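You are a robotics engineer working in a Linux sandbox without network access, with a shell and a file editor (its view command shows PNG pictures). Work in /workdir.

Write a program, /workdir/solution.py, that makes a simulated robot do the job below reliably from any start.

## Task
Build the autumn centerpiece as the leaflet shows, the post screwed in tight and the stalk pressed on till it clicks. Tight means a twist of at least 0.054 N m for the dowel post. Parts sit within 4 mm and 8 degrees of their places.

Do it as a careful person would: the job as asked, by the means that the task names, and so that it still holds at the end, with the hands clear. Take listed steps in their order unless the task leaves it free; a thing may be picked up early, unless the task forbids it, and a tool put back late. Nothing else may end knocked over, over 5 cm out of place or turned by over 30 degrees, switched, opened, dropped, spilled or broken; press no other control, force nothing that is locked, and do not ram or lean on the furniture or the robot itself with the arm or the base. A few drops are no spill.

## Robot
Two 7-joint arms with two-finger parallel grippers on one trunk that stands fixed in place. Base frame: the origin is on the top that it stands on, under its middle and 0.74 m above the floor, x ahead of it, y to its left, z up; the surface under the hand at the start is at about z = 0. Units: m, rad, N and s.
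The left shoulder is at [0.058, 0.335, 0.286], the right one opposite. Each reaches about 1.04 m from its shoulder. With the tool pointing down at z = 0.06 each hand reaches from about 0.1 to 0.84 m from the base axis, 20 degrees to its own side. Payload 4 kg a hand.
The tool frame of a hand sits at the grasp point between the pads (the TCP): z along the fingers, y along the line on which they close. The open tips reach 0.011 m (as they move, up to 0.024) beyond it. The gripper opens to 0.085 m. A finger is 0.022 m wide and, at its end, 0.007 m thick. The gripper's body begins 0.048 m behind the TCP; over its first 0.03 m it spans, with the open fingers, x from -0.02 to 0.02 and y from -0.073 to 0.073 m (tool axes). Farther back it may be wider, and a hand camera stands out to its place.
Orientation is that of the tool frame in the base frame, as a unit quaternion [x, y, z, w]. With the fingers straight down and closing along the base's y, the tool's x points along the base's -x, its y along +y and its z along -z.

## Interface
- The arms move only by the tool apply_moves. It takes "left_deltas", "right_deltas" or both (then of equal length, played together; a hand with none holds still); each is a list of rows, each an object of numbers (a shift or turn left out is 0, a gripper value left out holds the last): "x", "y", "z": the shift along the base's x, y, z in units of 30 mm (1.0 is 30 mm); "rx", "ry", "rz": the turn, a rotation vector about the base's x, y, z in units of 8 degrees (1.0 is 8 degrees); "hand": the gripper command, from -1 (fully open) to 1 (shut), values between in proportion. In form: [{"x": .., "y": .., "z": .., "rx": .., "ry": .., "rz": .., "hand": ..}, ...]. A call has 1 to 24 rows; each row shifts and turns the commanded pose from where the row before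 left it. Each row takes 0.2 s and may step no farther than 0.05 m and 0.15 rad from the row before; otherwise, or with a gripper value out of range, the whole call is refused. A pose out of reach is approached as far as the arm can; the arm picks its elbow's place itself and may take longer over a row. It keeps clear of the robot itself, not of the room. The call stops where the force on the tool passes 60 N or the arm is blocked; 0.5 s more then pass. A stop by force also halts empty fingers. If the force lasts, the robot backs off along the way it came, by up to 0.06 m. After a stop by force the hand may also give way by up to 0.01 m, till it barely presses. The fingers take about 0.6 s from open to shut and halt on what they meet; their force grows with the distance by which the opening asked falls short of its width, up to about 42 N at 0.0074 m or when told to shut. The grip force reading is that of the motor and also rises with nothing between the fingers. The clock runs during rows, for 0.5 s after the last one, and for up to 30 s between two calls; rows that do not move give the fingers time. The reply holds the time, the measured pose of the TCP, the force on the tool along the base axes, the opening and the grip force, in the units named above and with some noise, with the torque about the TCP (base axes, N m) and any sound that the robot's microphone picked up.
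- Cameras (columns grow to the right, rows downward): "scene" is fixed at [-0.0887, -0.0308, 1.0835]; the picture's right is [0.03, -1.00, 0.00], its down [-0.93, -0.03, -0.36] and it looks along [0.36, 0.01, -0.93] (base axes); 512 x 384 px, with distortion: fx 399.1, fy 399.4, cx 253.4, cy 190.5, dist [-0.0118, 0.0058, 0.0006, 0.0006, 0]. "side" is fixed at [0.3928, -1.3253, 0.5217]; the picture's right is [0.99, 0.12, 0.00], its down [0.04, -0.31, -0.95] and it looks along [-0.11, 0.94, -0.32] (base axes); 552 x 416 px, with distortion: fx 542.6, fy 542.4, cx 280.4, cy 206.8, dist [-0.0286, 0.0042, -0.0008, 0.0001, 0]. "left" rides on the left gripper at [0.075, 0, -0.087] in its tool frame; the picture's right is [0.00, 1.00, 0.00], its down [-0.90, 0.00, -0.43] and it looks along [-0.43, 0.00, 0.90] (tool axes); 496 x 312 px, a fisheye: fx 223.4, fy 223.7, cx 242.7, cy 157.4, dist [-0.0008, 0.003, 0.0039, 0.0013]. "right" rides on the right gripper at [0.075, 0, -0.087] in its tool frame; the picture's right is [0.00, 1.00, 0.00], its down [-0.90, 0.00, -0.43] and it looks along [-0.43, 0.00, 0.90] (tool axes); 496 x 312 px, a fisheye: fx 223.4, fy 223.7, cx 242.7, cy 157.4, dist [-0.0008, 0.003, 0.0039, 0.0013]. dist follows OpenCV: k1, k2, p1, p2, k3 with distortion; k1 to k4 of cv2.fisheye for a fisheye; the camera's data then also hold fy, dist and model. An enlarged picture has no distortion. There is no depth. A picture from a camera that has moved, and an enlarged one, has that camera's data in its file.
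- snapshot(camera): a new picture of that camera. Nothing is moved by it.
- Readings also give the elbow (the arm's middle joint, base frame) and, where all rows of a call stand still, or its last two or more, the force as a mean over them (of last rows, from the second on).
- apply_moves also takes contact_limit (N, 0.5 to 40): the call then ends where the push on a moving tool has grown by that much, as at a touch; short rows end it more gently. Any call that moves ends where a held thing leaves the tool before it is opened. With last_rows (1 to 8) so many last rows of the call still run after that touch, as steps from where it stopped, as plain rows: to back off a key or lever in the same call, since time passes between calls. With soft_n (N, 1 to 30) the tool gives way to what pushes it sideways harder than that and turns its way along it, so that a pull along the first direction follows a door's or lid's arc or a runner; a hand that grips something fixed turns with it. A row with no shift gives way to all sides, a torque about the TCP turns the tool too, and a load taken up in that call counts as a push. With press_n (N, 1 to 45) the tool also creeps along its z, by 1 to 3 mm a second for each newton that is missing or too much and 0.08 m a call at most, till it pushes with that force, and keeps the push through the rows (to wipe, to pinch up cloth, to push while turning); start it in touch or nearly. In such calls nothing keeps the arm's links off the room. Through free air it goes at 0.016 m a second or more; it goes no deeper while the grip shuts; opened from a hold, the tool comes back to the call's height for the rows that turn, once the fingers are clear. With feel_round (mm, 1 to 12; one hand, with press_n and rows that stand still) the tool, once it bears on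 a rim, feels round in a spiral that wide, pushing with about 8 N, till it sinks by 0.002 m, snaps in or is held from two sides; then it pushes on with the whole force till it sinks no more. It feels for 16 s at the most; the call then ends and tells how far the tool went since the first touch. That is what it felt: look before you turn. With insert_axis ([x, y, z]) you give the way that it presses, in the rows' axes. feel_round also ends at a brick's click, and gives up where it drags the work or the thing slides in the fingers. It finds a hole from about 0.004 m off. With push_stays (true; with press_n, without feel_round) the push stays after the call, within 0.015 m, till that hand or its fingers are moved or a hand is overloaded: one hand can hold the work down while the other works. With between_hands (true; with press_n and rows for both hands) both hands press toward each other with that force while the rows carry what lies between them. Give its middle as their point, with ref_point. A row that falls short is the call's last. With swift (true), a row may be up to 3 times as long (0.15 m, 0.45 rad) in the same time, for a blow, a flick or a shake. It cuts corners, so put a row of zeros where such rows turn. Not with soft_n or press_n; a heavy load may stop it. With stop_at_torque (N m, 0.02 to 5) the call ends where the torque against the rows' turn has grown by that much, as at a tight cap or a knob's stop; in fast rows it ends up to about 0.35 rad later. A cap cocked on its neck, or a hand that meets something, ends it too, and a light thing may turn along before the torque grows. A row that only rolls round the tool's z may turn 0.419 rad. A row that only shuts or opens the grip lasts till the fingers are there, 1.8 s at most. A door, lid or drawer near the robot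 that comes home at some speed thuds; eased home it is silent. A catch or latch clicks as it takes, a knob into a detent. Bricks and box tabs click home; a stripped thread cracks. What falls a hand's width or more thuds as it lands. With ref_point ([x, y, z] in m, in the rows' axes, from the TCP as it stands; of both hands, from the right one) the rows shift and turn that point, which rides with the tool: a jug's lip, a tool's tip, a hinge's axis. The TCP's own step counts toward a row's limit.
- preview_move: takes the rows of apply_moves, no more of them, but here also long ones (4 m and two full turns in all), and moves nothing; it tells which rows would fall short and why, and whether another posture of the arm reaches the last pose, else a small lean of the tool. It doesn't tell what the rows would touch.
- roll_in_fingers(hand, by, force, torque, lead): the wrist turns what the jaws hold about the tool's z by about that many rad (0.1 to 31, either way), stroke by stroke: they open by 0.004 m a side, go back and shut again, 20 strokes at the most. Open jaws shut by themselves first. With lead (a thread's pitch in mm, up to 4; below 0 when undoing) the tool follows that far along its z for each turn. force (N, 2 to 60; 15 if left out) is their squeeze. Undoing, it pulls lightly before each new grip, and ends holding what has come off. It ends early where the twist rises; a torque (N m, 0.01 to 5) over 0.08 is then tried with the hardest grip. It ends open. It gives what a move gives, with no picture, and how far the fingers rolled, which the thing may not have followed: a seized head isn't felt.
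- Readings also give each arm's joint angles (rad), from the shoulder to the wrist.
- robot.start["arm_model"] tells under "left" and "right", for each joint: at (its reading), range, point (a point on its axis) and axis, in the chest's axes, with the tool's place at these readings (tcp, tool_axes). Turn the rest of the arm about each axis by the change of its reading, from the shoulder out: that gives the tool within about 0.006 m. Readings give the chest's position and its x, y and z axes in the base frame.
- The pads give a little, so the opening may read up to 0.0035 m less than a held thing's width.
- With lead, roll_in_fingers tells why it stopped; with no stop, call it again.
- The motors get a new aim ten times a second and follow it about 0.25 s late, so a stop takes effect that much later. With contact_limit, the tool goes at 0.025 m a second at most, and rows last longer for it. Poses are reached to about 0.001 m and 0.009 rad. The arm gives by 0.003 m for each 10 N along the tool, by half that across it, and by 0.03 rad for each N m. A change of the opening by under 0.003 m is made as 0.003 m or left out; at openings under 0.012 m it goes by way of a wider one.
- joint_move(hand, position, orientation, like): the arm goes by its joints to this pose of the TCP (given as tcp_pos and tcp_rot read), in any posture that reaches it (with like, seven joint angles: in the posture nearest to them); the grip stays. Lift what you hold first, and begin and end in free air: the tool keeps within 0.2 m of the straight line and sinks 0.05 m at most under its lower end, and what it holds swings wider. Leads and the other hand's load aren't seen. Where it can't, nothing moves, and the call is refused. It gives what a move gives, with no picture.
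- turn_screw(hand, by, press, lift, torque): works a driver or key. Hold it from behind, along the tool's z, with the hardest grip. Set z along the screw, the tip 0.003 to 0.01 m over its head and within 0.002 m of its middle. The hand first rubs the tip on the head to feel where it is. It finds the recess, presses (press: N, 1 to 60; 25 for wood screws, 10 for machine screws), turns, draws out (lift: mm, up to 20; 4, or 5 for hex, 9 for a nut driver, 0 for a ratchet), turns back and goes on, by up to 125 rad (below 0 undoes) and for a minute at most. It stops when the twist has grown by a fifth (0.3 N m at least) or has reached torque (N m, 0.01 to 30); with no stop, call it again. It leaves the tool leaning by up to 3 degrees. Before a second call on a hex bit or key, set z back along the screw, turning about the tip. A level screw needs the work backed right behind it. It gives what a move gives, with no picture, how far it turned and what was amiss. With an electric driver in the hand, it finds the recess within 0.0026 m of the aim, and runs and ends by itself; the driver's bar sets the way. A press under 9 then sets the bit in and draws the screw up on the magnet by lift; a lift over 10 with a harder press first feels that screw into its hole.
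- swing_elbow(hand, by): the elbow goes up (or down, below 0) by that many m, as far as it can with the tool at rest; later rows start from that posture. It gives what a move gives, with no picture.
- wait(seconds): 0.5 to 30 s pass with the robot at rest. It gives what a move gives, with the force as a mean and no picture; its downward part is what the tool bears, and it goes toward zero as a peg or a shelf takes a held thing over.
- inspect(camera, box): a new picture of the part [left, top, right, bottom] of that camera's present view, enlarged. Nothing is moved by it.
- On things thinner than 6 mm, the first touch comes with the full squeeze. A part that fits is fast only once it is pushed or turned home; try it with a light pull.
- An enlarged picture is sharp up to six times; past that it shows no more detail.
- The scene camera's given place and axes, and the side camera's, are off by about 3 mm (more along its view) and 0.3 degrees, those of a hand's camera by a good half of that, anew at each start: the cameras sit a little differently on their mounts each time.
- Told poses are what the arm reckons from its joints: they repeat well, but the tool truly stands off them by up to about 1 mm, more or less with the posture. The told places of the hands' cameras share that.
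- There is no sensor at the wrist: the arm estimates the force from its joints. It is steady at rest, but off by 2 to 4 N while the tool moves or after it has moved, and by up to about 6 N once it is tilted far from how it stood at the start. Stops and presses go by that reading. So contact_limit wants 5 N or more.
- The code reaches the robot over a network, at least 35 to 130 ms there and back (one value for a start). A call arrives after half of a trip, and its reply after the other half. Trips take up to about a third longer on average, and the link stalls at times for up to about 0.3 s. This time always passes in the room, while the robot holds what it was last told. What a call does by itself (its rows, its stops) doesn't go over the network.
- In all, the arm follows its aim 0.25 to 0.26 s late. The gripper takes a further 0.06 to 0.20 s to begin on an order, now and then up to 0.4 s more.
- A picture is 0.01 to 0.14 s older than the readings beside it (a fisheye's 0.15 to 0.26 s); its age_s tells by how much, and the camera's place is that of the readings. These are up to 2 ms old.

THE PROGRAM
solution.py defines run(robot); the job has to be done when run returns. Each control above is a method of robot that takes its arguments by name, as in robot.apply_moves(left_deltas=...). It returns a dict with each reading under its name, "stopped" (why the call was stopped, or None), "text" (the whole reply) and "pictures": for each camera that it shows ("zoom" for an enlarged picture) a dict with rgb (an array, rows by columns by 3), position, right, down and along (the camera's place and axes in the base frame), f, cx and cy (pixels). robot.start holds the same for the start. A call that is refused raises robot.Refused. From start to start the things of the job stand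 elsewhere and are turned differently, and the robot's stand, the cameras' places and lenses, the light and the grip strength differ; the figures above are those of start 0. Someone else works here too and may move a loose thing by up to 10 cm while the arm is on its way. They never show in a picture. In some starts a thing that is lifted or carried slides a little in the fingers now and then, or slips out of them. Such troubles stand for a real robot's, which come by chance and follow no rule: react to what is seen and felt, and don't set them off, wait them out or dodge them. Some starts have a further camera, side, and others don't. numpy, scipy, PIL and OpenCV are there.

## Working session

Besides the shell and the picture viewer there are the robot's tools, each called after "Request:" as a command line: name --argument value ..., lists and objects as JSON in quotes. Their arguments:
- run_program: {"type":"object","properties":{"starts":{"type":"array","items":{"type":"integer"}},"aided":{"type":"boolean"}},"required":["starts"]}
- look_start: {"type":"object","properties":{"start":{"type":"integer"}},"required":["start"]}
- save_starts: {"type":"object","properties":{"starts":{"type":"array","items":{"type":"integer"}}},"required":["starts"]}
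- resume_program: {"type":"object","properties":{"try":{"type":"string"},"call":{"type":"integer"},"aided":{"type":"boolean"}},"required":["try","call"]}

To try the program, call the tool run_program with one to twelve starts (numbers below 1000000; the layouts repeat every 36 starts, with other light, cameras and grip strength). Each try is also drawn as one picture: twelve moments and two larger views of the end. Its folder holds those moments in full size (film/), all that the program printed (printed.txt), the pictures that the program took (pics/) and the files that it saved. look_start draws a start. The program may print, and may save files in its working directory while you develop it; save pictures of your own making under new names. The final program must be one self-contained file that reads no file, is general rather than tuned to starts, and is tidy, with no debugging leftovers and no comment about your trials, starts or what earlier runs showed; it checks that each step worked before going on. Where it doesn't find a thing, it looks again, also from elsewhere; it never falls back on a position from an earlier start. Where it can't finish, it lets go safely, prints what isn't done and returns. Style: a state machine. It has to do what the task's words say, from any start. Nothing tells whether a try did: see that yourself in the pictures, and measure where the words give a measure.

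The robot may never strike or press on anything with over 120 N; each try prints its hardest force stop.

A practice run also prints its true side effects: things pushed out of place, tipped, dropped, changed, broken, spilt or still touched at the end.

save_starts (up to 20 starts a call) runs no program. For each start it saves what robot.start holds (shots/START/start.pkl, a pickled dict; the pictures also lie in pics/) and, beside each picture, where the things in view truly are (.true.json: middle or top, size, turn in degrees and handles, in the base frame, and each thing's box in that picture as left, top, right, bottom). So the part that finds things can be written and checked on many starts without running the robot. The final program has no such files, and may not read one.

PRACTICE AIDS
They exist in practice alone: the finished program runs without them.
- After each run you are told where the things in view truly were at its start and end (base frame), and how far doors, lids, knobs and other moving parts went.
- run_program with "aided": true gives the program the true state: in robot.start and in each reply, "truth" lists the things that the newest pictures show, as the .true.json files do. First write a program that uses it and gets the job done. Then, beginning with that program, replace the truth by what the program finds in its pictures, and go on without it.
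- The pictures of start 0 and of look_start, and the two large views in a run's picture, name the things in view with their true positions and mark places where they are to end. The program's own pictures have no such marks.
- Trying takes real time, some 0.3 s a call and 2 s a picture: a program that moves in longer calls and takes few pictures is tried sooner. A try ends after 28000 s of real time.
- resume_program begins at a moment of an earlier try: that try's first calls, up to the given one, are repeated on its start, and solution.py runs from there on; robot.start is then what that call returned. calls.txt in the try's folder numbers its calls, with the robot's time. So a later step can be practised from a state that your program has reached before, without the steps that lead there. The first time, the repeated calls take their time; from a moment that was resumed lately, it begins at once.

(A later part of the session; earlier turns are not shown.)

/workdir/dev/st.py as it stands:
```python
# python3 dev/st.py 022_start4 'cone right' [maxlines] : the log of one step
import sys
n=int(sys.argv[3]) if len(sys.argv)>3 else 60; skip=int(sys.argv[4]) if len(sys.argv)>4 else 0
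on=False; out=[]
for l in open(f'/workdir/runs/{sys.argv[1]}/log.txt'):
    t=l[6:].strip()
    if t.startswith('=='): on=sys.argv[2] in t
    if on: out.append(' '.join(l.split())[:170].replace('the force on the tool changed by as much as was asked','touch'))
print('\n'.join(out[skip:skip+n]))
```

```bash
cd /workdir && cat src/f_plan.py; cat src/b_kit.py
```

```text
# ---------------------------------------------------------------- choosing viewpoints and grips

STRIDE = 0.045          # to either side, between two looks at one thing
DRAG = 0.05             # how far a part is dragged out of a tight spot
ALL_TILTS = np.array([0, 20, -20, 45, -45, 60, -60, 75, -75, 90, -90, 105, -105, 120, -120, 135, -135]) * DEG


@dataclass(eq=False)
class Grip:
    price: float
    pose: Pose             # of the tool in the part's frame
    width: float           # between the pads
    span: float            # that the fingers have to pass
    point: np.ndarray      # of the part's axis, midway between the pads


@dataclass
class Option:
    """A pose of the tool that is free and within reach."""
    cost: float
    pose: Pose
    opening: float = OPEN
    drop: float = 0.0      # how far over its seat the part is let go
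    grip: Grip = None


@dataclass
class Plan:
    cost: float
    pick: Option
    place: Option


def nearby(prisms, point, reach=0.35):
    return prisms[[beside(point, obstacle) < reach for obstacle in prisms]]


def crowding(arm, room, balls, places, axes, prisms, gap=0.0005):
    """For each pose, a cost for narrow gaps and strained postures; infinite where the hand doesn't fit."""
    lifted = np.c_[places[:, :2], np.maximum(places[:, 2] + 0.04, np.minimum(places[:, 2] + 0.1, 0.26))]
    cost = arm.posture(places, axes).strain(room) + arm.posture(lifted, axes).strain(room)
    able = np.isfinite(cost)
    if able.any():
        gaps = clearances(*placed_balls(balls, places[able], axes[able]), prisms)
        cost[able] += np.where(gaps.min(1) < gap, np.inf, 3 * np.exp(-np.maximum(gaps, 0) / 0.004).sum(1))
    return cost


def options_of(costs, places, axes, **details):
    return [Option(costs[i], Pose(places[i], axes[i]), **details) for i in np.flatnonzero(np.isfinite(costs))]


def distinct(options, count):
    """The cheapest options that differ in their direction."""
    kept = []
    for option in sorted(options, key=lambda option: option.cost):
        if len(kept) < count and all(option.pose.axes[:, 1] @ other.pose.axes[:, 1] < 0.9 for other in kept):
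            kept.append(option)
    return kept


def viewpoints(arm, room, point, distance, leans, stride=0.0, subject=None):
    """Tool poses from which the camera sees a point, also from a stride to either side, best first."""
    yaws, options = np.arange(0, 360, 15) * DEG, []
    prisms, balls = nearby(room.obstacles(), point, 0.5), arm.balls()
    others = [part for part in room.loose + room.built
              if part is not subject and np.linalg.norm(part.middle - point) < 0.2]
    around = point + 0.018 * heading(np.arange(6) * 60 * DEG)
    for rank, lean in enumerate(leans):
        axes = tool_axes(yaws, lean - 15 * DEG)
        eyes = point - distance * (heading(yaws) * np.sin(lean) - UP * np.cos(lean))
        places = eyes - axes @ arm.mount.p
        costs = 0.7 * rank + 0.1 * abs(arm.posture(places, axes).twist - arm.joints[6])
        for step in {-stride, stride}:
            costs += crowding(arm, room, balls, places + step * axes[..., 1], axes, prisms, gap=0.02)
            for i in np.flatnonzero(np.isfinite(costs)):
                eye = eyes[i] + step * axes[i, :, 1]
                costs[i] += 5 * room.hidden(eye, point) + 4 * sum(part.covers(eye, around).mean() for part in others)
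        options += options_of(costs, places, axes)
    return [option.pose for option in distinct(options, 6)]


def peeks(arm, room, pose, point, side):
    """Tool poses to one side of the given one from which a loaded hand sees round a point, best first."""
    across = unit(pose.axes[:, 1] * [1, 1, 0])
    around = np.vstack([point + radius * heading(np.arange(8) * 45 * DEG) - depth * UP
                        for radius, depth in ((0.007, 0.0), (0.007, 0.012), (0.015, 0.0), (0.025, 0.0))])
    others = [part for part in room.built if np.linalg.norm((part.middle - point)[:2]) > 0.01]
    options = []
    for aside in (0.03, 0.045, 0.06):
        for ahead in (0.0, 0.025, -0.025, 0.05, -0.05, 0.075, -0.075):
            peek = arm.clear_of(room, pose.shifted(side * aside * across + ahead * np.cross(UP, across)))
            seen = arm.would_see(peek, around)
            for part in others:
                seen &= ~part.covers(peek.out(arm.mount.p), around)
            cost = 4 * np.linalg.norm(peek.p - pose.p) - 6 * min(aside, STRIDE) - 2 * seen.mean()
            options.append(Option(cost + 0.3 * arm.posture(peek.p, peek.axes).strain(room), peek))
    return [option.pose for option in sorted(options, key=lambda option: option.cost) if np.isfinite(option.cost)]


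def turns_of(kind):
    """The turns about its axis that leave a part looking the same."""
    return spin(np.multiply.outer([0, np.pi] if kind.flat else np.arange(0, 360, 7.5) * DEG, UP))


def grips_of(kind, awkward=False):
    """The grips on a kind, cheapest first. Awkward ones hold it at any tilt, off its middle or by its ends."""
    sides = (kind.width, kind.width if kind.flat else 2 * kind.radius, kind.grip_at * UP)
    holds = [(0.3 * rank, tool_axes(0.0, tilt), *sides) for rank, tilt in enumerate(kind.tilts)]
    if awkward:
        holds += [(5.0, tool_axes(0.0, tilt), *sides) for tilt in ALL_TILTS if tilt not in kind.tilts]
    if awkward and not kind.flat and kind.height < 0.045:
        ends = (kind.height, kind.height + 0.002, kind.height / 2 * UP)
        holds += [(5.0, spin([turn, 0, 0]), *ends) for turn in (np.pi / 2, -np.pi / 2)]
    grips = []
    for price, axes, width, span, point in holds:
        for depth in {kind.grip_depth, min(kind.grip_depth, 0.004), 0.0015, -0.002 if awkward else 0.0015}:
            for slide in (0.0, 0.006, -0.006, 0.011, -0.011) if awkward else (0.0,):
                place = point + axes @ [slide, 0, depth - fingertip(width)]
                cost = price + 3 * (1 - depth / kind.grip_depth) + 4 * (depth < 0) + 400 * abs(slide)
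                grips.append(Grip(cost, Pose(place, axes), width, span, point))
    return sorted(grips, key=lambda grip: grip.price)


def tool_poses(kind, pose, grip):
    """Places and axes of the tool for a grip on a part, all round it."""
    frames = pose.axes @ turns_of(kind)
    return pose.p + frames @ grip.pose.p, frames @ grip.pose.axes


def pick_options(arm, room, part, grips):
    """For each grip that can be had on a part, a few ways to take it."""
    prisms = nearby(room.obstacles(without=part), part.middle)
    for grip in grips:
        places, axes = tool_poses(part.kind, part.pose, grip)
        able = (abs(axes[:, 2, 1]) < 0.27) & (axes[:, 2, 2] < -0.5)
        places, axes, options = places[able], axes[able], []
        for spare, price in ((0.005, 1.5), (0.009, 0.5), (0.016, 0.0)):
            if len(places):
                opening = min(grip.span + spare, OPEN)
                balls = np.vstack([hand_balls(opening), hand_balls(grip.width, tips_only=True)])
                costs = crowding(arm, room, balls, places, axes, prisms) + grip.price + price + 4 * abs(axes[:, 2, 1])
                options += options_of(costs, places, axes, opening=opening, grip=grip)
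                places, axes = places[np.isfinite(costs)], axes[np.isfinite(costs)]
        if options:
            yield distinct(options, 4)


def place_options(arm, room, kind, grip, seat, without=None, gap=0.0005):
    """The ways to hold a part at a seat. Rings may be let go high up, and pegs once they are half in."""
    places, axes = tool_poses(kind, seat, grip)
    opening = min(grip.span + 0.008, OPEN)
    balls = np.vstack([hand_balls(grip.width), hand_balls(opening)])
    prisms = nearby(room.obstacles(without), seat.p)
    highest, price = (kind.enters / 2, 600) if kind.enters else (0.012, 150)
    options = []
    for drop in (0.0,) if kind in (POST, STALK) else np.arange(0, highest + 0.001, 0.004):
        costs = crowding(arm, room, balls, places + drop * UP, axes, prisms, gap) + price * drop
        options += options_of(costs, places + drop * UP, axes, opening=opening, drop=drop)
    return options


def plans(arm, room, part, seat, ways_to_pick):
    """Ways to take a part to a seat in one grip, best first."""
    found = []
    for picks in ways_to_pick:
        for place in distinct(place_options(arm, room, part.kind, picks[0].grip, seat, part), 4):
            for pick in picks:
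                twists = [arm.posture(option.pose.p, option.pose.axes).twist for option in (pick, place)]
                found.append(Plan(pick.cost + place.cost + 0.03 * abs(twists[0] - twists[1]), pick, place))
        if len(found) > 12 and min(plan.cost for plan in found) < picks[0].grip.price + 1:
            break
    return sorted(found, key=lambda plan: plan.cost)


def ways_out(arm, room, part, prisms):
    """(cost, way): the level directions in which a part can slide, and how cramped it would lie then."""
    body, walls = part_balls(part), prisms[prisms[:, -1] > room.floor(part.middle) + 0.003]
    for way in heading(np.arange(0, 360, 20) * DEG):
        gaps = clearances(body[:, :3] + np.linspace(0 * way, DRAG * way, 6)[:, None], body[:, 3], walls)
        if gaps.min() > min(gaps[0].min(), 0) - 0.002:
            distance = np.linalg.norm((part.middle + DRAG * way - arm.shoulder)[:2])
            yield 5 * np.exp(-gaps[-1] / 0.02).sum() + 40 * abs(distance - 0.38), way


def drags(arm, room, part):
    """(option, way): the fingers pinch a part anyhow and drag it that way, or push it there shut."""
    bulk, prisms = part.pose.out(part.kind.bulk), nearby(room.obstacles(without=part), part.middle)
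    skin, ways = part.pose.out(part.kind.skin) - bulk, sorted(ways_out(arm, room, part, prisms), key=lambda way: way[0])
    low = np.r_[bulk[:2], room.floor(bulk) + max(0.3 * (bulk[2] - room.floor(bulk)), 0.0015)]
    holds = []
    for yaw in np.arange(0, 360, 15) * DEG:
        across = np.cross(UP, heading(yaw))
        first, last = np.sort(skin @ across)[[0, -1]]
        if last - first + 0.01 < OPEN:
            holds.append((0, yaw, last - first + 0.01, low + (first + last) / 2 * across, ways[:4]))
    for cramped, way in ways:
        behind, yaw = low + ((skin @ way).min() - 0.015) * way, np.arctan2(way[1], way[0])
        holds += [(8, yaw + turn, 0.0, behind, [(cramped, way)]) for turn in np.arange(4) * np.pi / 2]
    tilts, asides = (grid.ravel() for grid in np.meshgrid(np.arange(-45, 60, 15) * DEG, (0, 0.007, -0.007)))
    for price, yaw, opening, point, onward in holds:
        axes, balls = np.array([tool_axes(yaw, tilt) for tilt in tilts]), hand_balls(opening)
        tips = axes @ hand_balls(max(opening - 0.012, 0), tips_only=True)[:, :3].T
        places = point + np.outer(asides, heading(yaw)) - np.c_[tips[:, :2].mean(2), tips[:, 2].min(1)]
        costs = crowding(arm, room, balls, places, axes, prisms) + price + 300 * abs(asides)
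        for start in distinct(options_of(costs, places, axes, opening=opening), 1):
            for cramped, way in onward:
                stroke = start.pose.p + np.linspace(0 * way, DRAG * way, 5)
                if np.isfinite(crowding(arm, room, balls, stroke, np.array([start.pose.axes] * 5), prisms)).all():
                    yield replace(start, cost=start.cost + cramped), way


def free_places(arm, room, without, count):
    """The roomiest places on the table or a tray within the arm's easy reach."""
    xs, ys = np.meshgrid(np.arange(0.14, 0.5, 0.02), np.arange(-0.5, 0.5, 0.02))
    points = np.c_[xs.ravel(), ys.ravel(), np.zeros(xs.size)]
    room_around = np.full(len(points), 0.1)
    for obstacle in room.obstacles(without)[1:]:
        side = beside(points, obstacle)
        room_around = np.minimum(room_around, 2 * abs(side) if obstacle[-1] <= TRAY.height else side)
    between = (points[:, 1] < room.trays['left'].p[1] + 0.1) & (points[:, 1] > room.trays['right'].p[1] - 0.1)
    distance = np.linalg.norm((points - arm.shoulder)[:, :2], axis=1)
    worth = np.where(between, room_around - 0.15 * abs(distance - 0.38), -1)
    places = []
    for point in points[np.argsort(-worth)]:
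        if len(places) < count and all(np.linalg.norm(point[:2] - other[:2]) > 0.08 for other in places):
            places.append(point + room.floor(point) * UP)
    return places


def leaning_poses(kind, places, lean):
    """Poses in which a part touches the floor at these places, with its axis leaning so."""
    turns = [spin(yaw * UP) @ spin([0, lean, 0]) for yaw in np.arange(0, 360, 60) * DEG]
    return [Pose(place + kind.depth_under(lean) * UP - axes @ kind.bulk, axes) for place in places for axes in turns]


def stopovers(arm, room, part, anyhow=False):
    """Poses in which a part may be set down to be taken with a better grip; if need be, ones in which it tips over."""
    kind, places = part.kind, free_places(arm, room, part, 3)
    if kind.flat:
        risers = [riser for riser in room.risers()
                  if all(np.linalg.norm(other.middle - riser.p) > 0.06 for other in room.loose if other is not part)]
        return risers + [Pose(place + 0.012 * UP, spin(yaw * UP))
                         for place in places * anyhow for yaw in (0, np.pi / 2)]
    poses = [Pose(place) for place in places] if kind.profile[0, 1] > 0.007 else []
    for lean in [kind.rests[1]] * int(kind.rests[1] > 60 * DEG) + [40 * DEG, 135 * DEG] * anyhow:
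        poses += leaning_poses(kind, places, lean)
    return poses


# ---------------------------------------------------------------- the kit

@dataclass(eq=False)
class Kind:
    """A sort of thing. Its frame has the origin at its foot and z along its axis."""
    name: str
    colours: tuple               # none where it looks like the table
    profile: np.ndarray          # (height, radius, raggedness) from foot to top
    rims: np.ndarray             # of its holes: (x, y, z, radius)
    outline: np.ndarray = None   # (x, y) round a flat thing, counterclockwise
    width: float = 0.0           # between the pads
    grip_at: float = 0.0         # height of the grip
    grip_depth: float = 0.0      # of that point behind the fingertips
    tilts: tuple = ()            # of the hand against the axis, best first
    enters: float = 0.0          # how deep it sits in its hole
    rests: tuple = ()            # the leans of its axis at which it may come to rest
    peg: float = 0.0             # the length of a peg of another colour at its foot

    @property
    def flat(self):
        return self.outline is not None

    @property
    def height(self):
        return self.profile[-1, 0]

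    @property
    def radius(self):
        return self.profile[:, 1].max()

    @property
    def size(self):
        """The radius of a ball round it."""
        return np.hypot(self.profile[:, 0] - self.height / 2, self.profile[:, 1]).max()

    @cached_property
    def bulk(self):
        """The middle of its volume."""
        heights = np.linspace(0, self.height, 50)
        return np.average(heights, weights=self.radius_at(heights) ** 2) * UP

    @cached_property
    def body(self):
        """Points spread through its volume."""
        random = np.random.default_rng(0)
        if self.flat:
            return np.c_[self.outline * random.uniform(0.4, 0.85, (len(self.outline), 1)),
                         np.full(len(self.outline), self.height)]
        points = random.uniform([-self.radius, -self.radius, 0], [self.radius, self.radius, self.height], (600, 3))
        return points[np.hypot(points[:, 0], points[:, 1]) < 0.85 * self.radius_at(points[:, 2])]

    @cached_property
    def skin(self):
        """The points of its surface that it may rest on."""
        if self.flat:
            return np.vstack([np.c_[self.outline, np.zeros(len(self.outline))], [0, 0, 0]])
        return np.vstack([z * UP + r * heading(np.arange(16) * np.pi / 8) for z, r, _ in self.profile])

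    def radius_at(self, heights):
        return np.interp(heights, self.profile[:, 0], self.profile[:, 1], left=0, right=0)

    def depth_under(self, lean):
        """How far it reaches below the middle of its volume when its axis leans so."""
        z, r, _ = self.profile.T
        return ((self.bulk[2] - z) * np.cos(lean) + r * np.sin(lean)).max()


def make_kind(name, colours, profile, rims=(), outline=None, grip=(0, 0, 0), tilts=(), enters=0, rests=(0, 90), peg=0):
    profile = np.array([(*row, 0.2)[:3] for row in profile]) * MM
    return Kind(name, tuple(colours.split()), profile, np.reshape(rims, (-1, 4)) * MM,
                None if outline is None else np.array(outline) * MM, *np.array(grip) * MM,
                tuple(np.multiply(tilts, DEG)), enters * MM, tuple(np.multiply(rests, DEG)), peg * MM)


def pumpkin(name, colours, radius, height, tilts):
    shape = [(0, 0.42), (0.02, 0.58), (0.08, 0.74), (0.18, 0.88), (0.33, 0.97), (0.5, 1.0)]
    shape += [(1 - z, r) for z, r in shape[-2::-1]]
    return make_kind(name, colours, [(z * height, r * radius * 0.98, 0.022 * radius) for z, r in shape],
                     [(0, 0, z, r) for z, r in ((0, 6.5), (1, 5.5), (height - 1, 5.5), (height, 6.5))],
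                     grip=(2 * radius, height / 2, 8), tilts=tilts, rests=(0, 28, 75))


def leaf(name, colours, length, width):
    share = np.linspace(0, 1, 57)[:-1]
    lobes = np.sin(np.pi * share) ** 0.78 * (0.845 + 0.155 * abs(np.sin(7 * np.pi * share)))
    edge = np.c_[(length + 1.6) * (0.5 - share), (width + 1.6) / 2 * lobes]
    return make_kind(name, colours, [(0, length / 2), (5, length / 2)], [(0, 0, 0, 5.35), (0, 0, 5, 5.35)],
                     np.vstack([edge, -edge]), (width, 2.5, 4), (-24, -22, 34, 38, 44), rests=(0,))


def dahlia(colour):
    profile = [(0, 2.4), (0.6, 3), (38, 3), (42, 5, 1), (44.5, 14.5, 2), (47, 18, 2), (53.5, 15.8, 1.5),
               (57.7, 10.8, 1.2), (60.3, 4.5, 1.2), (62, 0.5, 1.2)]
    return make_kind(f'{colour} dahlia', colour, profile, grip=(41, 50, 8), tilts=ANY_TILT, enters=16,
                     rests=(0, 70, 180), peg=38)


def board(name, colour, length, width, height, corner, rims=()):
    angles = np.linspace(0, np.pi / 2, 6)
    quarter = np.c_[length / 2 - corner + corner * np.cos(angles), width / 2 - corner + corner * np.sin(angles)]
    half = np.vstack([quarter, quarter[::-1] * [-1, 1]])
    return make_kind(name, colour, [(0, length / 2, 0.5), (height, length / 2, 0.5)], rims, np.vstack([half, -half]),
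                     (width, 0, 0))


ANY_TILT = (20, 30, 10, 40, 0, 46, -15, -30, -40, -46, 55, -55, -65, 65, -75, -90)
POST = make_kind('post', '', [(0, 2.4), (0.6, 3), (10, 3), (10.01, 5), (137, 5, 0.35), (138, 4.2)],
                 grip=(10, 124, 14), tilts=(0,), enters=10, peg=10)
LARGE_LEAF, SMALL_LEAF = leaf('large leaf', 'green', 92, 48), leaf('small leaf', 'coral red', 78, 40)
ORANGE = pumpkin('orange pumpkin', 'orange', 29, 42, (-24, 32, 38, -20, 44))
LILAC = pumpkin('lilac pumpkin', 'lilac', 24, 35, (20, 30, 10, 40, 0, -10, -20, -30, 46, -40))
CREAM = pumpkin('cream pumpkin', 'cream paper', 19, 28, ANY_TILT)
STALK = make_kind('stalk', 'olive', [(0, 10.3), (21, 7), (30.5, 7.5)], [(0, 0, 0, 6)],
                  grip=(15, 20, 8), tilts=(-75, -60, -90, -45, -30, 30, 45, 60, 75, 90, 10, -105), enters=11,
                  rests=(0, 97, 180))
CONE = make_kind('cone', 'scales', [(0, 3.4), (0.6, 4), (17, 4), (17.01, 6, 1), (20, 11, 1), (24, 17, 1),
                                    (31, 20.3, 1), (41, 20.3, 1), (48, 18, 1), (55, 14.7, 1), (64, 8.3, 1),
                                    (68, 3.5, 1), (69, 1, 1)],
                 grip=(42.5, 32, 8), tilts=(30, 20, 40, 46, 55, 65, 10, 0) + ANY_TILT[6:], enters=17,
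                 rests=(0, 104, 65), peg=17)
HOLDER = make_kind('holder', 'brass glare', [(0, 11.4), (0.6, 12), (10, 12), (10.01, 17), (14, 17), (14.01, 14.5),
                                             (28, 14.5), (32, 17)], [(0, 0, 32, 12.3), (0, 0, 31, 11.3)],
                   grip=(34, 24, 8), tilts=ANY_TILT, enters=10, rests=(0, 90, 180))
RED, YELLOW, PINK = DAHLIAS = dahlia('red'), dahlia('yellow'), dahlia('pink')
CANDLE = make_kind('candle', 'orange', [(0, 9.8), (0.7, 10.5), (98, 10.5), (108, 4), (108.01, 0.6), (116, 0.6)],
                   grip=(21, 78, 10), tilts=ANY_TILT, enters=18)

# The plank's y points to its back. Each hole: x, y, radius at the mouth.
HOLES = {'post': (0, 15, 4.25), 'cone left': (-72, 32, 5.3), 'cone right': (72, 32, 5.3),
         'holder left': (-127.5, 0, 13.3), 'holder right': (127.5, 0, 13.3),
         'dahlia left': (-60, -40, 4.3), 'dahlia middle': (0, -46.5, 4.3), 'dahlia right': (60, -40, 4.3)}
PLANK = board('plank', 'walnut', 320, 130, 31, 22,
              [(0, 15, 31, 7.5)] + [(x, y, 31 - d, r - d) for x, y, r in HOLES.values() for d in (0, 1)])
TRAY = board('tray', 'pale', 280, 220, 9, 12)
LEAFLET = board('leaflet', 'paper cream', 420, 297, 0.5, 1)
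POST_BLOCK, CANDLE_BLOCK, PEG_BLOCK, RISER = (board('block', 'pale', side, side, height, 1)
                                              for side, height in ((28, 22), (36, 19), (26, 17), (26, 9)))


@dataclass(eq=False)
class Part:
    kind: Kind
    pose: Pose

    @property
    def middle(self):
        return self.pose.out([0, 0, self.kind.height / 2])

    def covers(self, eye, points):
        """Whether it stands between the eye and these points."""
        kind, ends = self.kind, self.pose.into(points)
        sight = unit(self.pose.into(eye) - ends)
        if kind.flat:
            crossing = ends + sight * (kind.height - ends[:, 2:]) / np.maximum(sight[:, 2:], 1e-3)
            xs, ys = kind.outline[:len(kind.outline) // 2 + 1][::-1].T
            within = abs(crossing[:, 1]) < np.interp(crossing[:, 0], xs, ys, left=0, right=0)
            return within & (ends[:, 2] < kind.height - 0.0005)
        nearest = ((kind.height / 2 * UP - ends) * sight).sum(1, keepdims=True)
        steps = np.maximum(nearest + np.linspace(-kind.size, kind.size, 40), 0.001)
        line = ends[:, None] + steps[..., None] * sight[:, None]
        radii = kind.radius_at(line[..., 2])
        return ((radii > 0) & (np.hypot(line[..., 0], line[..., 1]) < 1.06 * radii)).any(1)
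```

```bash
cd /workdir && cat src/a_geo.py; cat src/e_arm.py
```

```text
"""Builds the autumn centerpiece of the leaflet with a two-armed robot.

Lengths are metres in the base frame; tables of dimensions are written in millimetres.
"""
from dataclasses import dataclass, field, replace
from functools import cached_property, lru_cache

import cv2
import numpy as np
from scipy import ndimage
from scipy.optimize import linear_sum_assignment
from scipy.spatial.transform import Rotation

MM = 0.001
DEG = np.pi / 180
UP = np.array([0.0, 0.0, 1.0])


# ---------------------------------------------------------------- geometry

def unit(v):
    v = np.asarray(v, float)
    return v / np.maximum(np.linalg.norm(v, axis=-1, keepdims=True), 1e-12)


def wrap(angle):
    return (angle + np.pi) % (2 * np.pi) - np.pi


def spin(rotation_vector):
    return Rotation.from_rotvec(rotation_vector).as_matrix()


def rotvec(matrix):
    return Rotation.from_matrix(matrix).as_rotvec()


def heading(angle):
    return np.stack([np.cos(angle), np.sin(angle), np.zeros_like(angle)], -1)


def leaning(axis):
    """The smallest turn that takes the vertical to this axis."""
    side = np.cross(UP, axis)
    if np.linalg.norm(side) < 1e-9:
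        side = np.array([1.0, 0.0, 0.0])
    return spin(unit(side) * np.arccos(np.clip(axis[2], -1, 1)))


def tool_axes(yaw, tilt=0.0):
    """Fingers down. A tilt above 0 swings them toward the azimuth yaw, which lowers the camera."""
    return spin(np.multiply.outer(yaw, UP)) @ spin([0, -tilt, 0]) @ np.diag([-1.0, 1.0, -1.0])


def yaw_of(axes):
    return np.arctan2(-axes[..., 0, 1], axes[..., 1, 1])


class Pose:
    """A place and three axes (as columns)."""

    def __init__(self, p, axes=np.eye(3)):
        self.p, self.axes = np.array(p, float), np.array(axes, float)

    @property
    def axis(self):
        return self.axes[:, 2]

    def out(self, local):
        return self.p + np.asarray(local) @ self.axes.T

    def into(self, point):
        return (np.asarray(point) - self.p) @ self.axes

    def __matmul__(self, other):
        return Pose(self.out(other.p), self.axes @ other.axes)

    def inverse(self):
        return Pose(-self.p @ self.axes, self.axes.T)

    def shifted(self, by):
        return Pose(self.p + by, self.axes)

    def raised(self, by):
        return self.shifted(by * UP)

    def gap_to(self, other):
        """How far it is from another pose; a turn counts as it shows 0.1 m away."""
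        return np.linalg.norm(other.p - self.p) + 0.1 * np.linalg.norm(rotvec(other.axes @ self.axes.T))

    def toward(self, other, share):
        turn = spin(share * rotvec(other.axes @ self.axes.T))
        return Pose(self.p + share * (other.p - self.p), turn @ self.axes)


class Trouble(Exception):
    """A step did not work."""


# ---------------------------------------------------------------- the arms

OPEN = 0.085
TOUCH, PUSH, FIRM = 8, 13, 18      # N: what ends a move that should be free, and one that seats a part
UPPER_ARM, FOREARM, WRIST = 0.4208, 0.3144, 0.3095


def camera_pose(data):
    axes = np.array([data['right'], data['down'], data['along']]).T
    return Pose(data['position'], Rotation.from_matrix(axes).as_matrix())


def rows_between(start, poses):
    rows = []
    for pose in poses:
        step = np.r_[(pose.p - start.p) / 0.03, rotvec(pose.axes @ start.axes.T) / (8 * DEG)]
        rows.append(dict(zip(('x', 'y', 'z', 'rx', 'ry', 'rz'), map(float, step))))
        start = pose
    return rows


def straight(start, end, step=0.045):
    count = max(np.linalg.norm(end.p - start.p) / step,
                np.linalg.norm(rotvec(end.axes @ start.axes.T)) / 0.14, 1)
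    count = int(np.ceil(count))
    return [start.toward(end, (i + 1) / count) for i in range(count)]


def off_mast(points):
    """Level distance from the mast that carries the scene camera."""
    return np.hypot(points[..., 0] - 0.014 + 0.25 * points[..., 2], points[..., 1])


class Posture:
    """An arm with its elbow up, at one pose or many.

    Its values: the wrist's azimuth, elevation and distance from the shoulder, and the wrist's roll, bend and twist.
    """

    def __init__(self, arm, values):
        self.arm, self.values = arm, values
        self.azimuth, self.elevation, self.distance, self.roll, self.bend, self.twist = values.T

    @classmethod
    def of(cls, arm, places, axes):
        x, y, z = (places - WRIST * axes[..., 2] - arm.shoulder).T
        wrist = [np.arctan2(y, x), np.arctan2(z, np.hypot(x, y)), np.sqrt(x * x + y * y + z * z)]
        hand = cls(arm, np.array(2 * wrist).T).forearm().swapaxes(-1, -2) @ axes
        turn = np.arctan2(hand[..., 2, 1], -hand[..., 2, 0])
        return cls(arm, np.array(wrist + [np.arctan2(hand[..., 1, 2], hand[..., 0, 2]),
                                          np.arccos(np.clip(hand[..., 2, 2], -1, 1)), wrap(np.pi + arm.sign * turn)]).T)

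    def angle_of(self, link, other):
        """Between a link of the arm and the line from the shoulder to the wrist."""
        return np.arccos(np.clip((link ** 2 + self.distance ** 2 - other ** 2) / (2 * link * self.distance), -1, 1))

    def forearm(self):
        pitch = np.pi / 2 - self.elevation + self.angle_of(FOREARM, UPPER_ARM)
        return Rotation.from_euler('ZY', np.array([self.azimuth, pitch]).T).as_matrix()

    def point(self, distance, elevation):
        direction = heading(self.azimuth).T * np.cos(elevation) + np.multiply.outer(UP, np.sin(elevation))
        return self.arm.shoulder + (distance * direction).T

    def elbow(self):
        return self.point(UPPER_ARM, self.elevation + self.angle_of(UPPER_ARM, FOREARM))

    def tool(self):
        hand = np.array([self.roll, self.bend, self.arm.sign * (self.twist - np.pi)]).T
        axes = self.forearm() @ Rotation.from_euler('ZYZ', hand).as_matrix()
        return self.point(self.distance, self.elevation) + WRIST * axes[..., 2], axes

    def joints(self):
        upper, lower = self.angle_of(UPPER_ARM, FOREARM), self.angle_of(FOREARM, UPPER_ARM)
        return np.array([-self.arm.sign * self.azimuth, np.pi / 2 - self.elevation - upper, 0.0, upper + lower,
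                         self.arm.sign * self.roll, self.bend, self.twist])

    def margin(self, room):
        """How far it is from a joint's limit, the shelf, the camera's mast and the idle arm; 1 is at ease."""
        elbow, wrist, (place, axes) = self.elbow(), self.point(self.distance, self.elevation), self.tool()
        limb = np.concatenate([np.linspace(place - 0.045 * axes[..., 2], wrist, 5), [(2 * wrist + elbow) / 3]])
        gaps = [off_mast(limb).min(0) - 0.082, off_mast(elbow) - 0.115]
        gaps += [np.linalg.norm((limb - pole)[..., :2], axis=-1).min(0) - 0.12
                 for pole in (self.arm.other.shoulder, room.parking(self.arm.other).p)]
        outermost = np.maximum(elbow[..., 1], wrist[..., 1])
        return np.min([(self.distance - 0.262) / 0.04, (0.715 - self.distance) / 0.04,
                       (self.distance * np.cos(self.elevation) - 0.1) / 0.05, (2.6 - abs(self.azimuth)) / 0.2,
                       (2.4 - abs(self.roll)) / 0.4, (1.98 - self.bend) / 0.15, (self.bend - 0.25) / 0.2,
                       (2.87 - abs(self.twist)) / 0.25, (room.shelf_y - 0.04 - outermost) / 0.04,
                       np.min(gaps, 0) / 0.04], axis=0)

    def strain(self, room):
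        """A cost that grows toward those limits, and is infinite a little beyond them."""
        margin = np.maximum(self.margin(room), -0.2)
        return np.where(margin > -0.2, np.exp(-2 * margin) + 2 * np.exp(-10 * margin), np.inf)


class Arm:
    """One arm: its readings, the pose last asked of it, and what it holds."""

    def __init__(self, robot, side):
        self.robot, self.side = robot, side
        self.sign = 1 if side == 'left' else -1
        self.shoulder = np.array([0.059, 0.335 * self.sign, 0.286])
        self.other = None
        self.load = None             # the held part, with its pose in the tool frame
        self.cast = 0.0              # of its camera's colours
        self.clicks = 0
        self.blocked = False         # whether it has failed to follow a route
        self.read(robot.start)
        self.aim = self.pose
        self.lens = robot.start['pictures'][side]
        self.mount = self.pose.inverse() @ camera_pose(self.lens)

    def read(self, reply):
        def reading(name):
            return np.array(reply[f'{self.side}_{name}'], float)
        self.pose = Pose(reading('tcp_pos'), Rotation.from_quat(reading('tcp_rot')).as_matrix())
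        self.joints, self.elbow, self.width = reading('joint angles'), reading('elbow'), float(reading('grip_width'))

    def call(self, control, **arguments):
        """Runs a control. After a stop, or a control that moves by itself, the aim is where the tool is."""
        reply = getattr(self.robot, control)(**arguments)
        self.read(reply)
        self.other.read(reply)
        self.clicks += any(line.startswith('heard') and ('snap' in line or 'click' in line)
                           for line in reply['text'].splitlines())
        if reply['stopped'] or control != 'apply_moves':
            self.aim = self.pose
        return reply

    def play(self, poses, opening=None, **options):
        """Runs through the poses, one a row. Returns the last reply."""
        rows = rows_between(self.aim, poses)
        if opening is not None:
            rows[0]['hand'] = float(np.clip(1 - 2 * opening / OPEN, -1, 1))
        for first in range(0, len(rows), 24):
            self.aim = poses[min(first + 24, len(poses)) - 1]
            reply = self.call('apply_moves', **{f'{self.side}_deltas': rows[first:first + 24]}, **options)
            if reply['stopped']:
                break
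        return reply

    def slide(self, target, step=0.045, **options):
        return self.play(straight(self.aim, target, step) + [target], **options)

    def set_fingers(self, opening):
        row = {'hand': float(np.clip(1 - 2 * opening / OPEN, -1, 1))}
        return self.call('apply_moves', **{f'{self.side}_deltas': [row]})

    def picture(self, box, focus):
        data = self.robot.inspect(camera=self.side, box=[int(edge) for edge in box])['pictures']['zoom']
        tool = Pose(self.pose.p, camera_pose(data).axes @ self.mount.axes.T)
        return Picture(data, tool @ self.mount, tool, self.width, focus, self.load and self.held(), self.cast)

    def pixels(self, points):
        """Where points of the tool frame show in the fisheye picture."""
        seen = self.mount.into(points)
        angle = np.arctan2(np.linalg.norm(seen[..., :2], axis=-1, keepdims=True), seen[..., 2:])
        return [self.lens['cx'], self.lens['cy']] + self.lens['f'] * angle * unit(seen[..., :2])

    def would_see(self, pose, points):
        """Whether the camera sees the points past the fingers and their load, with the tool at a pose."""
        points, eye = pose.into(points), self.mount.p
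        pixels = self.pixels(points)
        within = ((pixels > 15) & (pixels < np.array(self.lens['rgb'].shape[1::-1]) - 15)).all(-1)
        return within & ~behind_fingers(eye, points, self.width) & ~self.load.covers(eye, points)

    def look(self, point, reach):
        """An enlarged picture of what lies within reach of a point."""
        point_in_hand = self.pose.into(point)
        half = np.clip(self.lens['f'] * np.arctan(reach / np.linalg.norm(point_in_hand - self.mount.p)), 42, 150)
        middle = np.clip(self.pixels(point_in_hand), half, np.array(self.lens['rgb'].shape[1::-1]) - half)
        return self.picture(np.r_[middle - half, middle + half], point)

    def look_wide(self):
        """Two enlarged pictures of the table beyond the fingers."""
        camera = self.pose @ self.mount
        sight = camera.axes @ [0, -0.3, 1]
        focus = camera.p + sight * (0.03 - camera.p[2]) / sight[2]
        x, y = self.lens['cx'], self.lens['cy']
        return [self.picture([left, y - 147, left + 170, y + 23], focus) for left in (x - 155, x - 15)]

    def calibrate(self):
        """Finds where the camera truly sits from where it sees the finger pads."""
        pictures = []
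        for opening in (0.03, 0.06):
            self.set_fingers(opening)
            pictures.append(self.look(self.pose.out([0, 0, 0.003]), opening / 2 + 0.016))
        found = fit(lambda now, picture: pad_edges(picture.tool.shifted(now.p), picture.opening), (), Pose([0, 0, 0]),
                    self.pose.p, freedom((1.8, 1.3, 2.2), axes=self.pose.axes), pictures, effort=3)
        if found.support > 0.6:
            self.mount = self.mount.shifted(-found.pose.p @ self.pose.axes)
        self.set_fingers(OPEN)

    def held(self):
        """The held part as it stands in the room."""
        return Part(self.load.kind, self.pose @ self.load.pose)

    def balls(self):
        hand = hand_balls(min(max(self.width, 0), OPEN))
        return hand if self.load is None else np.vstack([hand, part_balls(self.load)])

    def posture(self, places, axes):
        return Posture.of(self, places, axes)

    def route(self, start, end, room):
        """Straight up, across by the arm's joints and above everything, and straight down."""
        first, last = (self.posture(pose.p, pose.axes).values for pose in
                       (self.clear_of(room, start), self.clear_of(room, end)))
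        if start is self.aim:
            first[5] = self.joints[6] + wrap(first[5] - self.joints[6])
        count = int(np.linalg.norm((last - first) / [0.07, 0.09, 0.035, 0.1, 0.1, 0.12])) + 2
        places, axes = Posture(self, np.linspace(first, last, count)).tool()
        needed = places[:, 2] + room.rise(self.balls(), places, axes, 0.022)
        needed = ndimage.maximum_filter1d(needed, 5, mode='nearest')
        hill = np.minimum(np.maximum.accumulate(needed), np.maximum.accumulate(needed[::-1])[::-1])
        places[:, 2] = np.maximum(places[:, 2], hill)
        across = [Pose(*pair) for pair in zip(places, axes)]
        stops = [start, across[0], *across, across[-1], end, end]
        return [pose for pair in zip(stops, stops[1:]) for pose in straight(*pair)]

    def reaches(self, room, *ends):
        """Whether the arm can go from where it is to these poses, one after the other."""
        poses = [pose for pair in zip((self.aim, *ends), ends) for pose in self.route(*pair, room)]
        posture = self.posture(np.array([pose.p for pose in poses]), np.array([pose.axes for pose in poses]))
        margin = posture.margin(room)
        if margin.min() < min(-0.3, margin[0] - 0.1):
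            return False
        picks = sorted(set(np.linspace(len(poses) - 1, 0, 24).round().astype(int)))
        rows = rows_between(self.aim, [poses[i] for i in picks])
        try:
            return 'fall short' not in self.robot.preview_move(**{f'{self.side}_deltas': rows})['text']
        except self.robot.Refused:
            return False

    def travel(self, end, room, opening=None):
        """Follows a route in short legs, and keeps the elbow up between them."""
        if np.linalg.norm(self.aim.p - self.pose.p) > 0.003:
            self.aim = self.pose
        poses = self.route(self.aim, end, room)
        for leg in np.array_split(poses, (len(poses) + 13) // 14):
            if np.linalg.norm(self.elbow - self.posture(self.pose.p, self.pose.axes).elbow()) > 0.055:
                self.call('swing_elbow', hand=self.side, by=0.2)
            self.expect_at(leg[-1], self.play([*leg, leg[-1]], opening))

    def tangled(self):
        """Whether the arm has got far from the posture that its routes count on."""
        return self.blocked or abs(self.joints - self.posture(self.pose.p, self.pose.axes).joints()).max() > 1.3

    def unwind(self, pose):
        """Goes to a high pose by the joints, out of whatever posture the arm has got into."""
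        self.blocked = False
        self.slide(self.pose.raised(max(pose.p[2] - self.pose.p[2], 0)))
        self.call('joint_move', hand=self.side, position=pose.p.tolist(),
                  orientation=Rotation.from_matrix(pose.axes).as_quat().tolist(),
                  like=self.posture(pose.p, pose.axes).joints().tolist())

    def go(self, end, step=0.02, **options):
        """A straight move that must get there."""
        self.expect_at(end, self.slide(end, step, **options))

    def dock(self, target, gap, tip=(0, 0, 0)):
        """Comes to a gap above the target. Returns the aim that makes up for the arm's miss at a point of the tool."""
        self.go(target.raised(gap), contact_limit=TOUCH)
        return target.shifted(target.raised(gap).out(tip) - self.pose.out(tip))

    def clear_of(self, room, pose, margin=0.015):
        """The pose, raised as far as needed for the hand and its load to be above everything."""
        return pose.raised(max(room.rise(self.balls(), pose.p[None], pose.axes[None], margin)[0], 0))

    def expect_at(self, pose, reply):
        if reply['stopped']:
            raise Trouble(f"the {self.side} arm was stopped on its way: {reply['stopped']}")
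        off = self.pose.gap_to(pose)
        if off > 0.008:
            self.aim, self.blocked = self.pose, True
            raise Trouble(f'the {self.side} arm fell short by {off:.3f} m')
```

```bash
cd /workdir && for s in 87 88 91 92 93 94; do echo "-- $s"; python3 dev/st.py 031_start$s 'leaf' 200 | grep "plan \|missed" | head -12; done
```

```text
-- 87
222 plan left stopover tilt 38 price 0.9 w 48 cost 3.5+1.6 open 64 drop 0 #83
274 plan left stopover tilt 44 price 7.5 w 48 cost 9.8+1.4 open 64 drop 0 #118
329 plan left tilt 38 price 7.2 w 48 cost 9.4+2.1 open 64 drop 4 #155
474 plan right stopover tilt 60 price 7.4 w 40 cost 13.1+2.4 open 56 drop 0 #255
526 plan right stopover tilt 44 price 7.5 w 40 cost 11.7+4.5 open 56 drop 12 #291
585 plan right tilt 34 price 6.9 w 40 cost 9.4+1.5 open 56 drop 4 #328
-- 88
236 plan left stopover tilt 44 price 1.2 w 48 cost 4.7+7.8 open 64 drop 12 #84
296 plan left stopover tilt 44 price 5.5 w 48 cost 9.1+4.1 open 64 drop 4 #121
361 plan left tilt -24 price 6.3 w 48 cost 8.7+4.5 open 64 drop 4 #159
395 plan left tilt 44 price 7.5 w 48 cost 9.9+1.4 open 64 drop 4 #185
510 plan right stopover tilt -45 price 5.0 w 40 cost 12.0+3.2 open 56 drop 12 #264
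586 plan left stopover tilt -60 price 11.3 w 40 cost 13.9+4.9 open 56 drop 12 #305
642 plan left tilt 34 price 6.9 w 40 cost 9.1+1.5 open 56 drop 4 #345
-- 91
221 plan left stopover tilt 44 price 1.2 w 48 cost 4.0+4.9 open 64 drop 12 #83
271 plan left stopover tilt -60 price 9.4 w 48 cost 13.7+1.1 open 64 drop 0 #117
325 plan left tilt -22 price 2.2 w 48 cost 6.2+3.3 open 64 drop 12 #154
446 plan right stopover tilt 45 price 5.0 w 40 cost 9.7+4.8 open 56 drop 12 #233
522 plan left stopover tilt 34 price 6.9 w 40 cost 8.8+3.8 open 56 drop 12 #272
587 plan right tilt 34 price 6.9 w 40 cost 11.5+1.5 open 56 drop 4 #315
-- 92
230 plan left stopover tilt 44 price 1.2 w 48 cost 6.0+0.9 open 64 drop 0 #81
291 plan left stopover tilt 44 price 5.6 w 48 cost 8.1+2.1 open 64 drop 4 #118
350 plan left tilt -22 price 2.2 w 48 cost 6.8+3.2 open 64 drop 12 #156
468 plan right stopover tilt 38 price 0.9 w 40 cost 4.4+10.4 open 56 drop 12 #237
539 plan right stopover tilt -60 price 11.3 w 40 cost 18.1+2.6 open 56 drop 12 #277
591 plan right tilt 34 price 6.9 w 40 cost 9.5+1.5 open 56 drop 4 #314
-- 93
236 plan left stopover tilt 44 price 1.2 w 48 cost 9.4+0.9 open 57 drop 0 #85
305 plan left stopover tilt 44 price 7.5 w 48 cost 13.7+1.0 open 53 drop 0 #125
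351 plan left tilt 44 price 7.5 w 48 cost 13.7+0.9 open 53 drop 0 #153
383 plan left tilt 38 price 7.2 w 48 cost 14.3+2.0 open 64 drop 4 #173
506 plan right stopover tilt 60 price 9.4 w 40 cost 11.8+2.3 open 56 drop 0 #252
565 plan right stopover tilt 44 price 7.5 w 40 cost 10.3+7.5 open 56 drop 12 #291
638 plan left tilt -24 price 0.0 w 40 cost 4.2+2.5 open 56 drop 12 #335
-- 94
228 plan left stopover tilt 44 price 1.2 w 48 cost 5.1+1.1 open 64 drop 0 #82
294 plan left stopover tilt 38 price 11.8 w 48 cost 15.1+4.4 open 64 drop 12 #121
316 !!! grasp: the fingers missed the large leaf
326 plan left stopover tilt 38 price 11.8 w 48 cost 15.1+4.4 open 64 drop 12 #142
338 !!! grasp: the fingers missed the large leaf
347 plan left stopover tilt 38 price 11.8 w 48 cost 15.3+4.4 open 64 drop 12 #158
359 !!! grasp: the fingers missed the large leaf
368 plan left stopover tilt 38 price 11.8 w 48 cost 14.9+4.4 open 64 drop 12 #174
380 !!! grasp: the fingers missed the large leaf
389 plan left stopover tilt 38 price 11.8 w 48 cost 14.9+4.4 open 64 drop 12 #190
401 !!! grasp: the fingers missed the large leaf
409 plan left stopover tilt 38 price 11.8 w 48 cost 14.9+4.4 open 64 drop 12 #206
```

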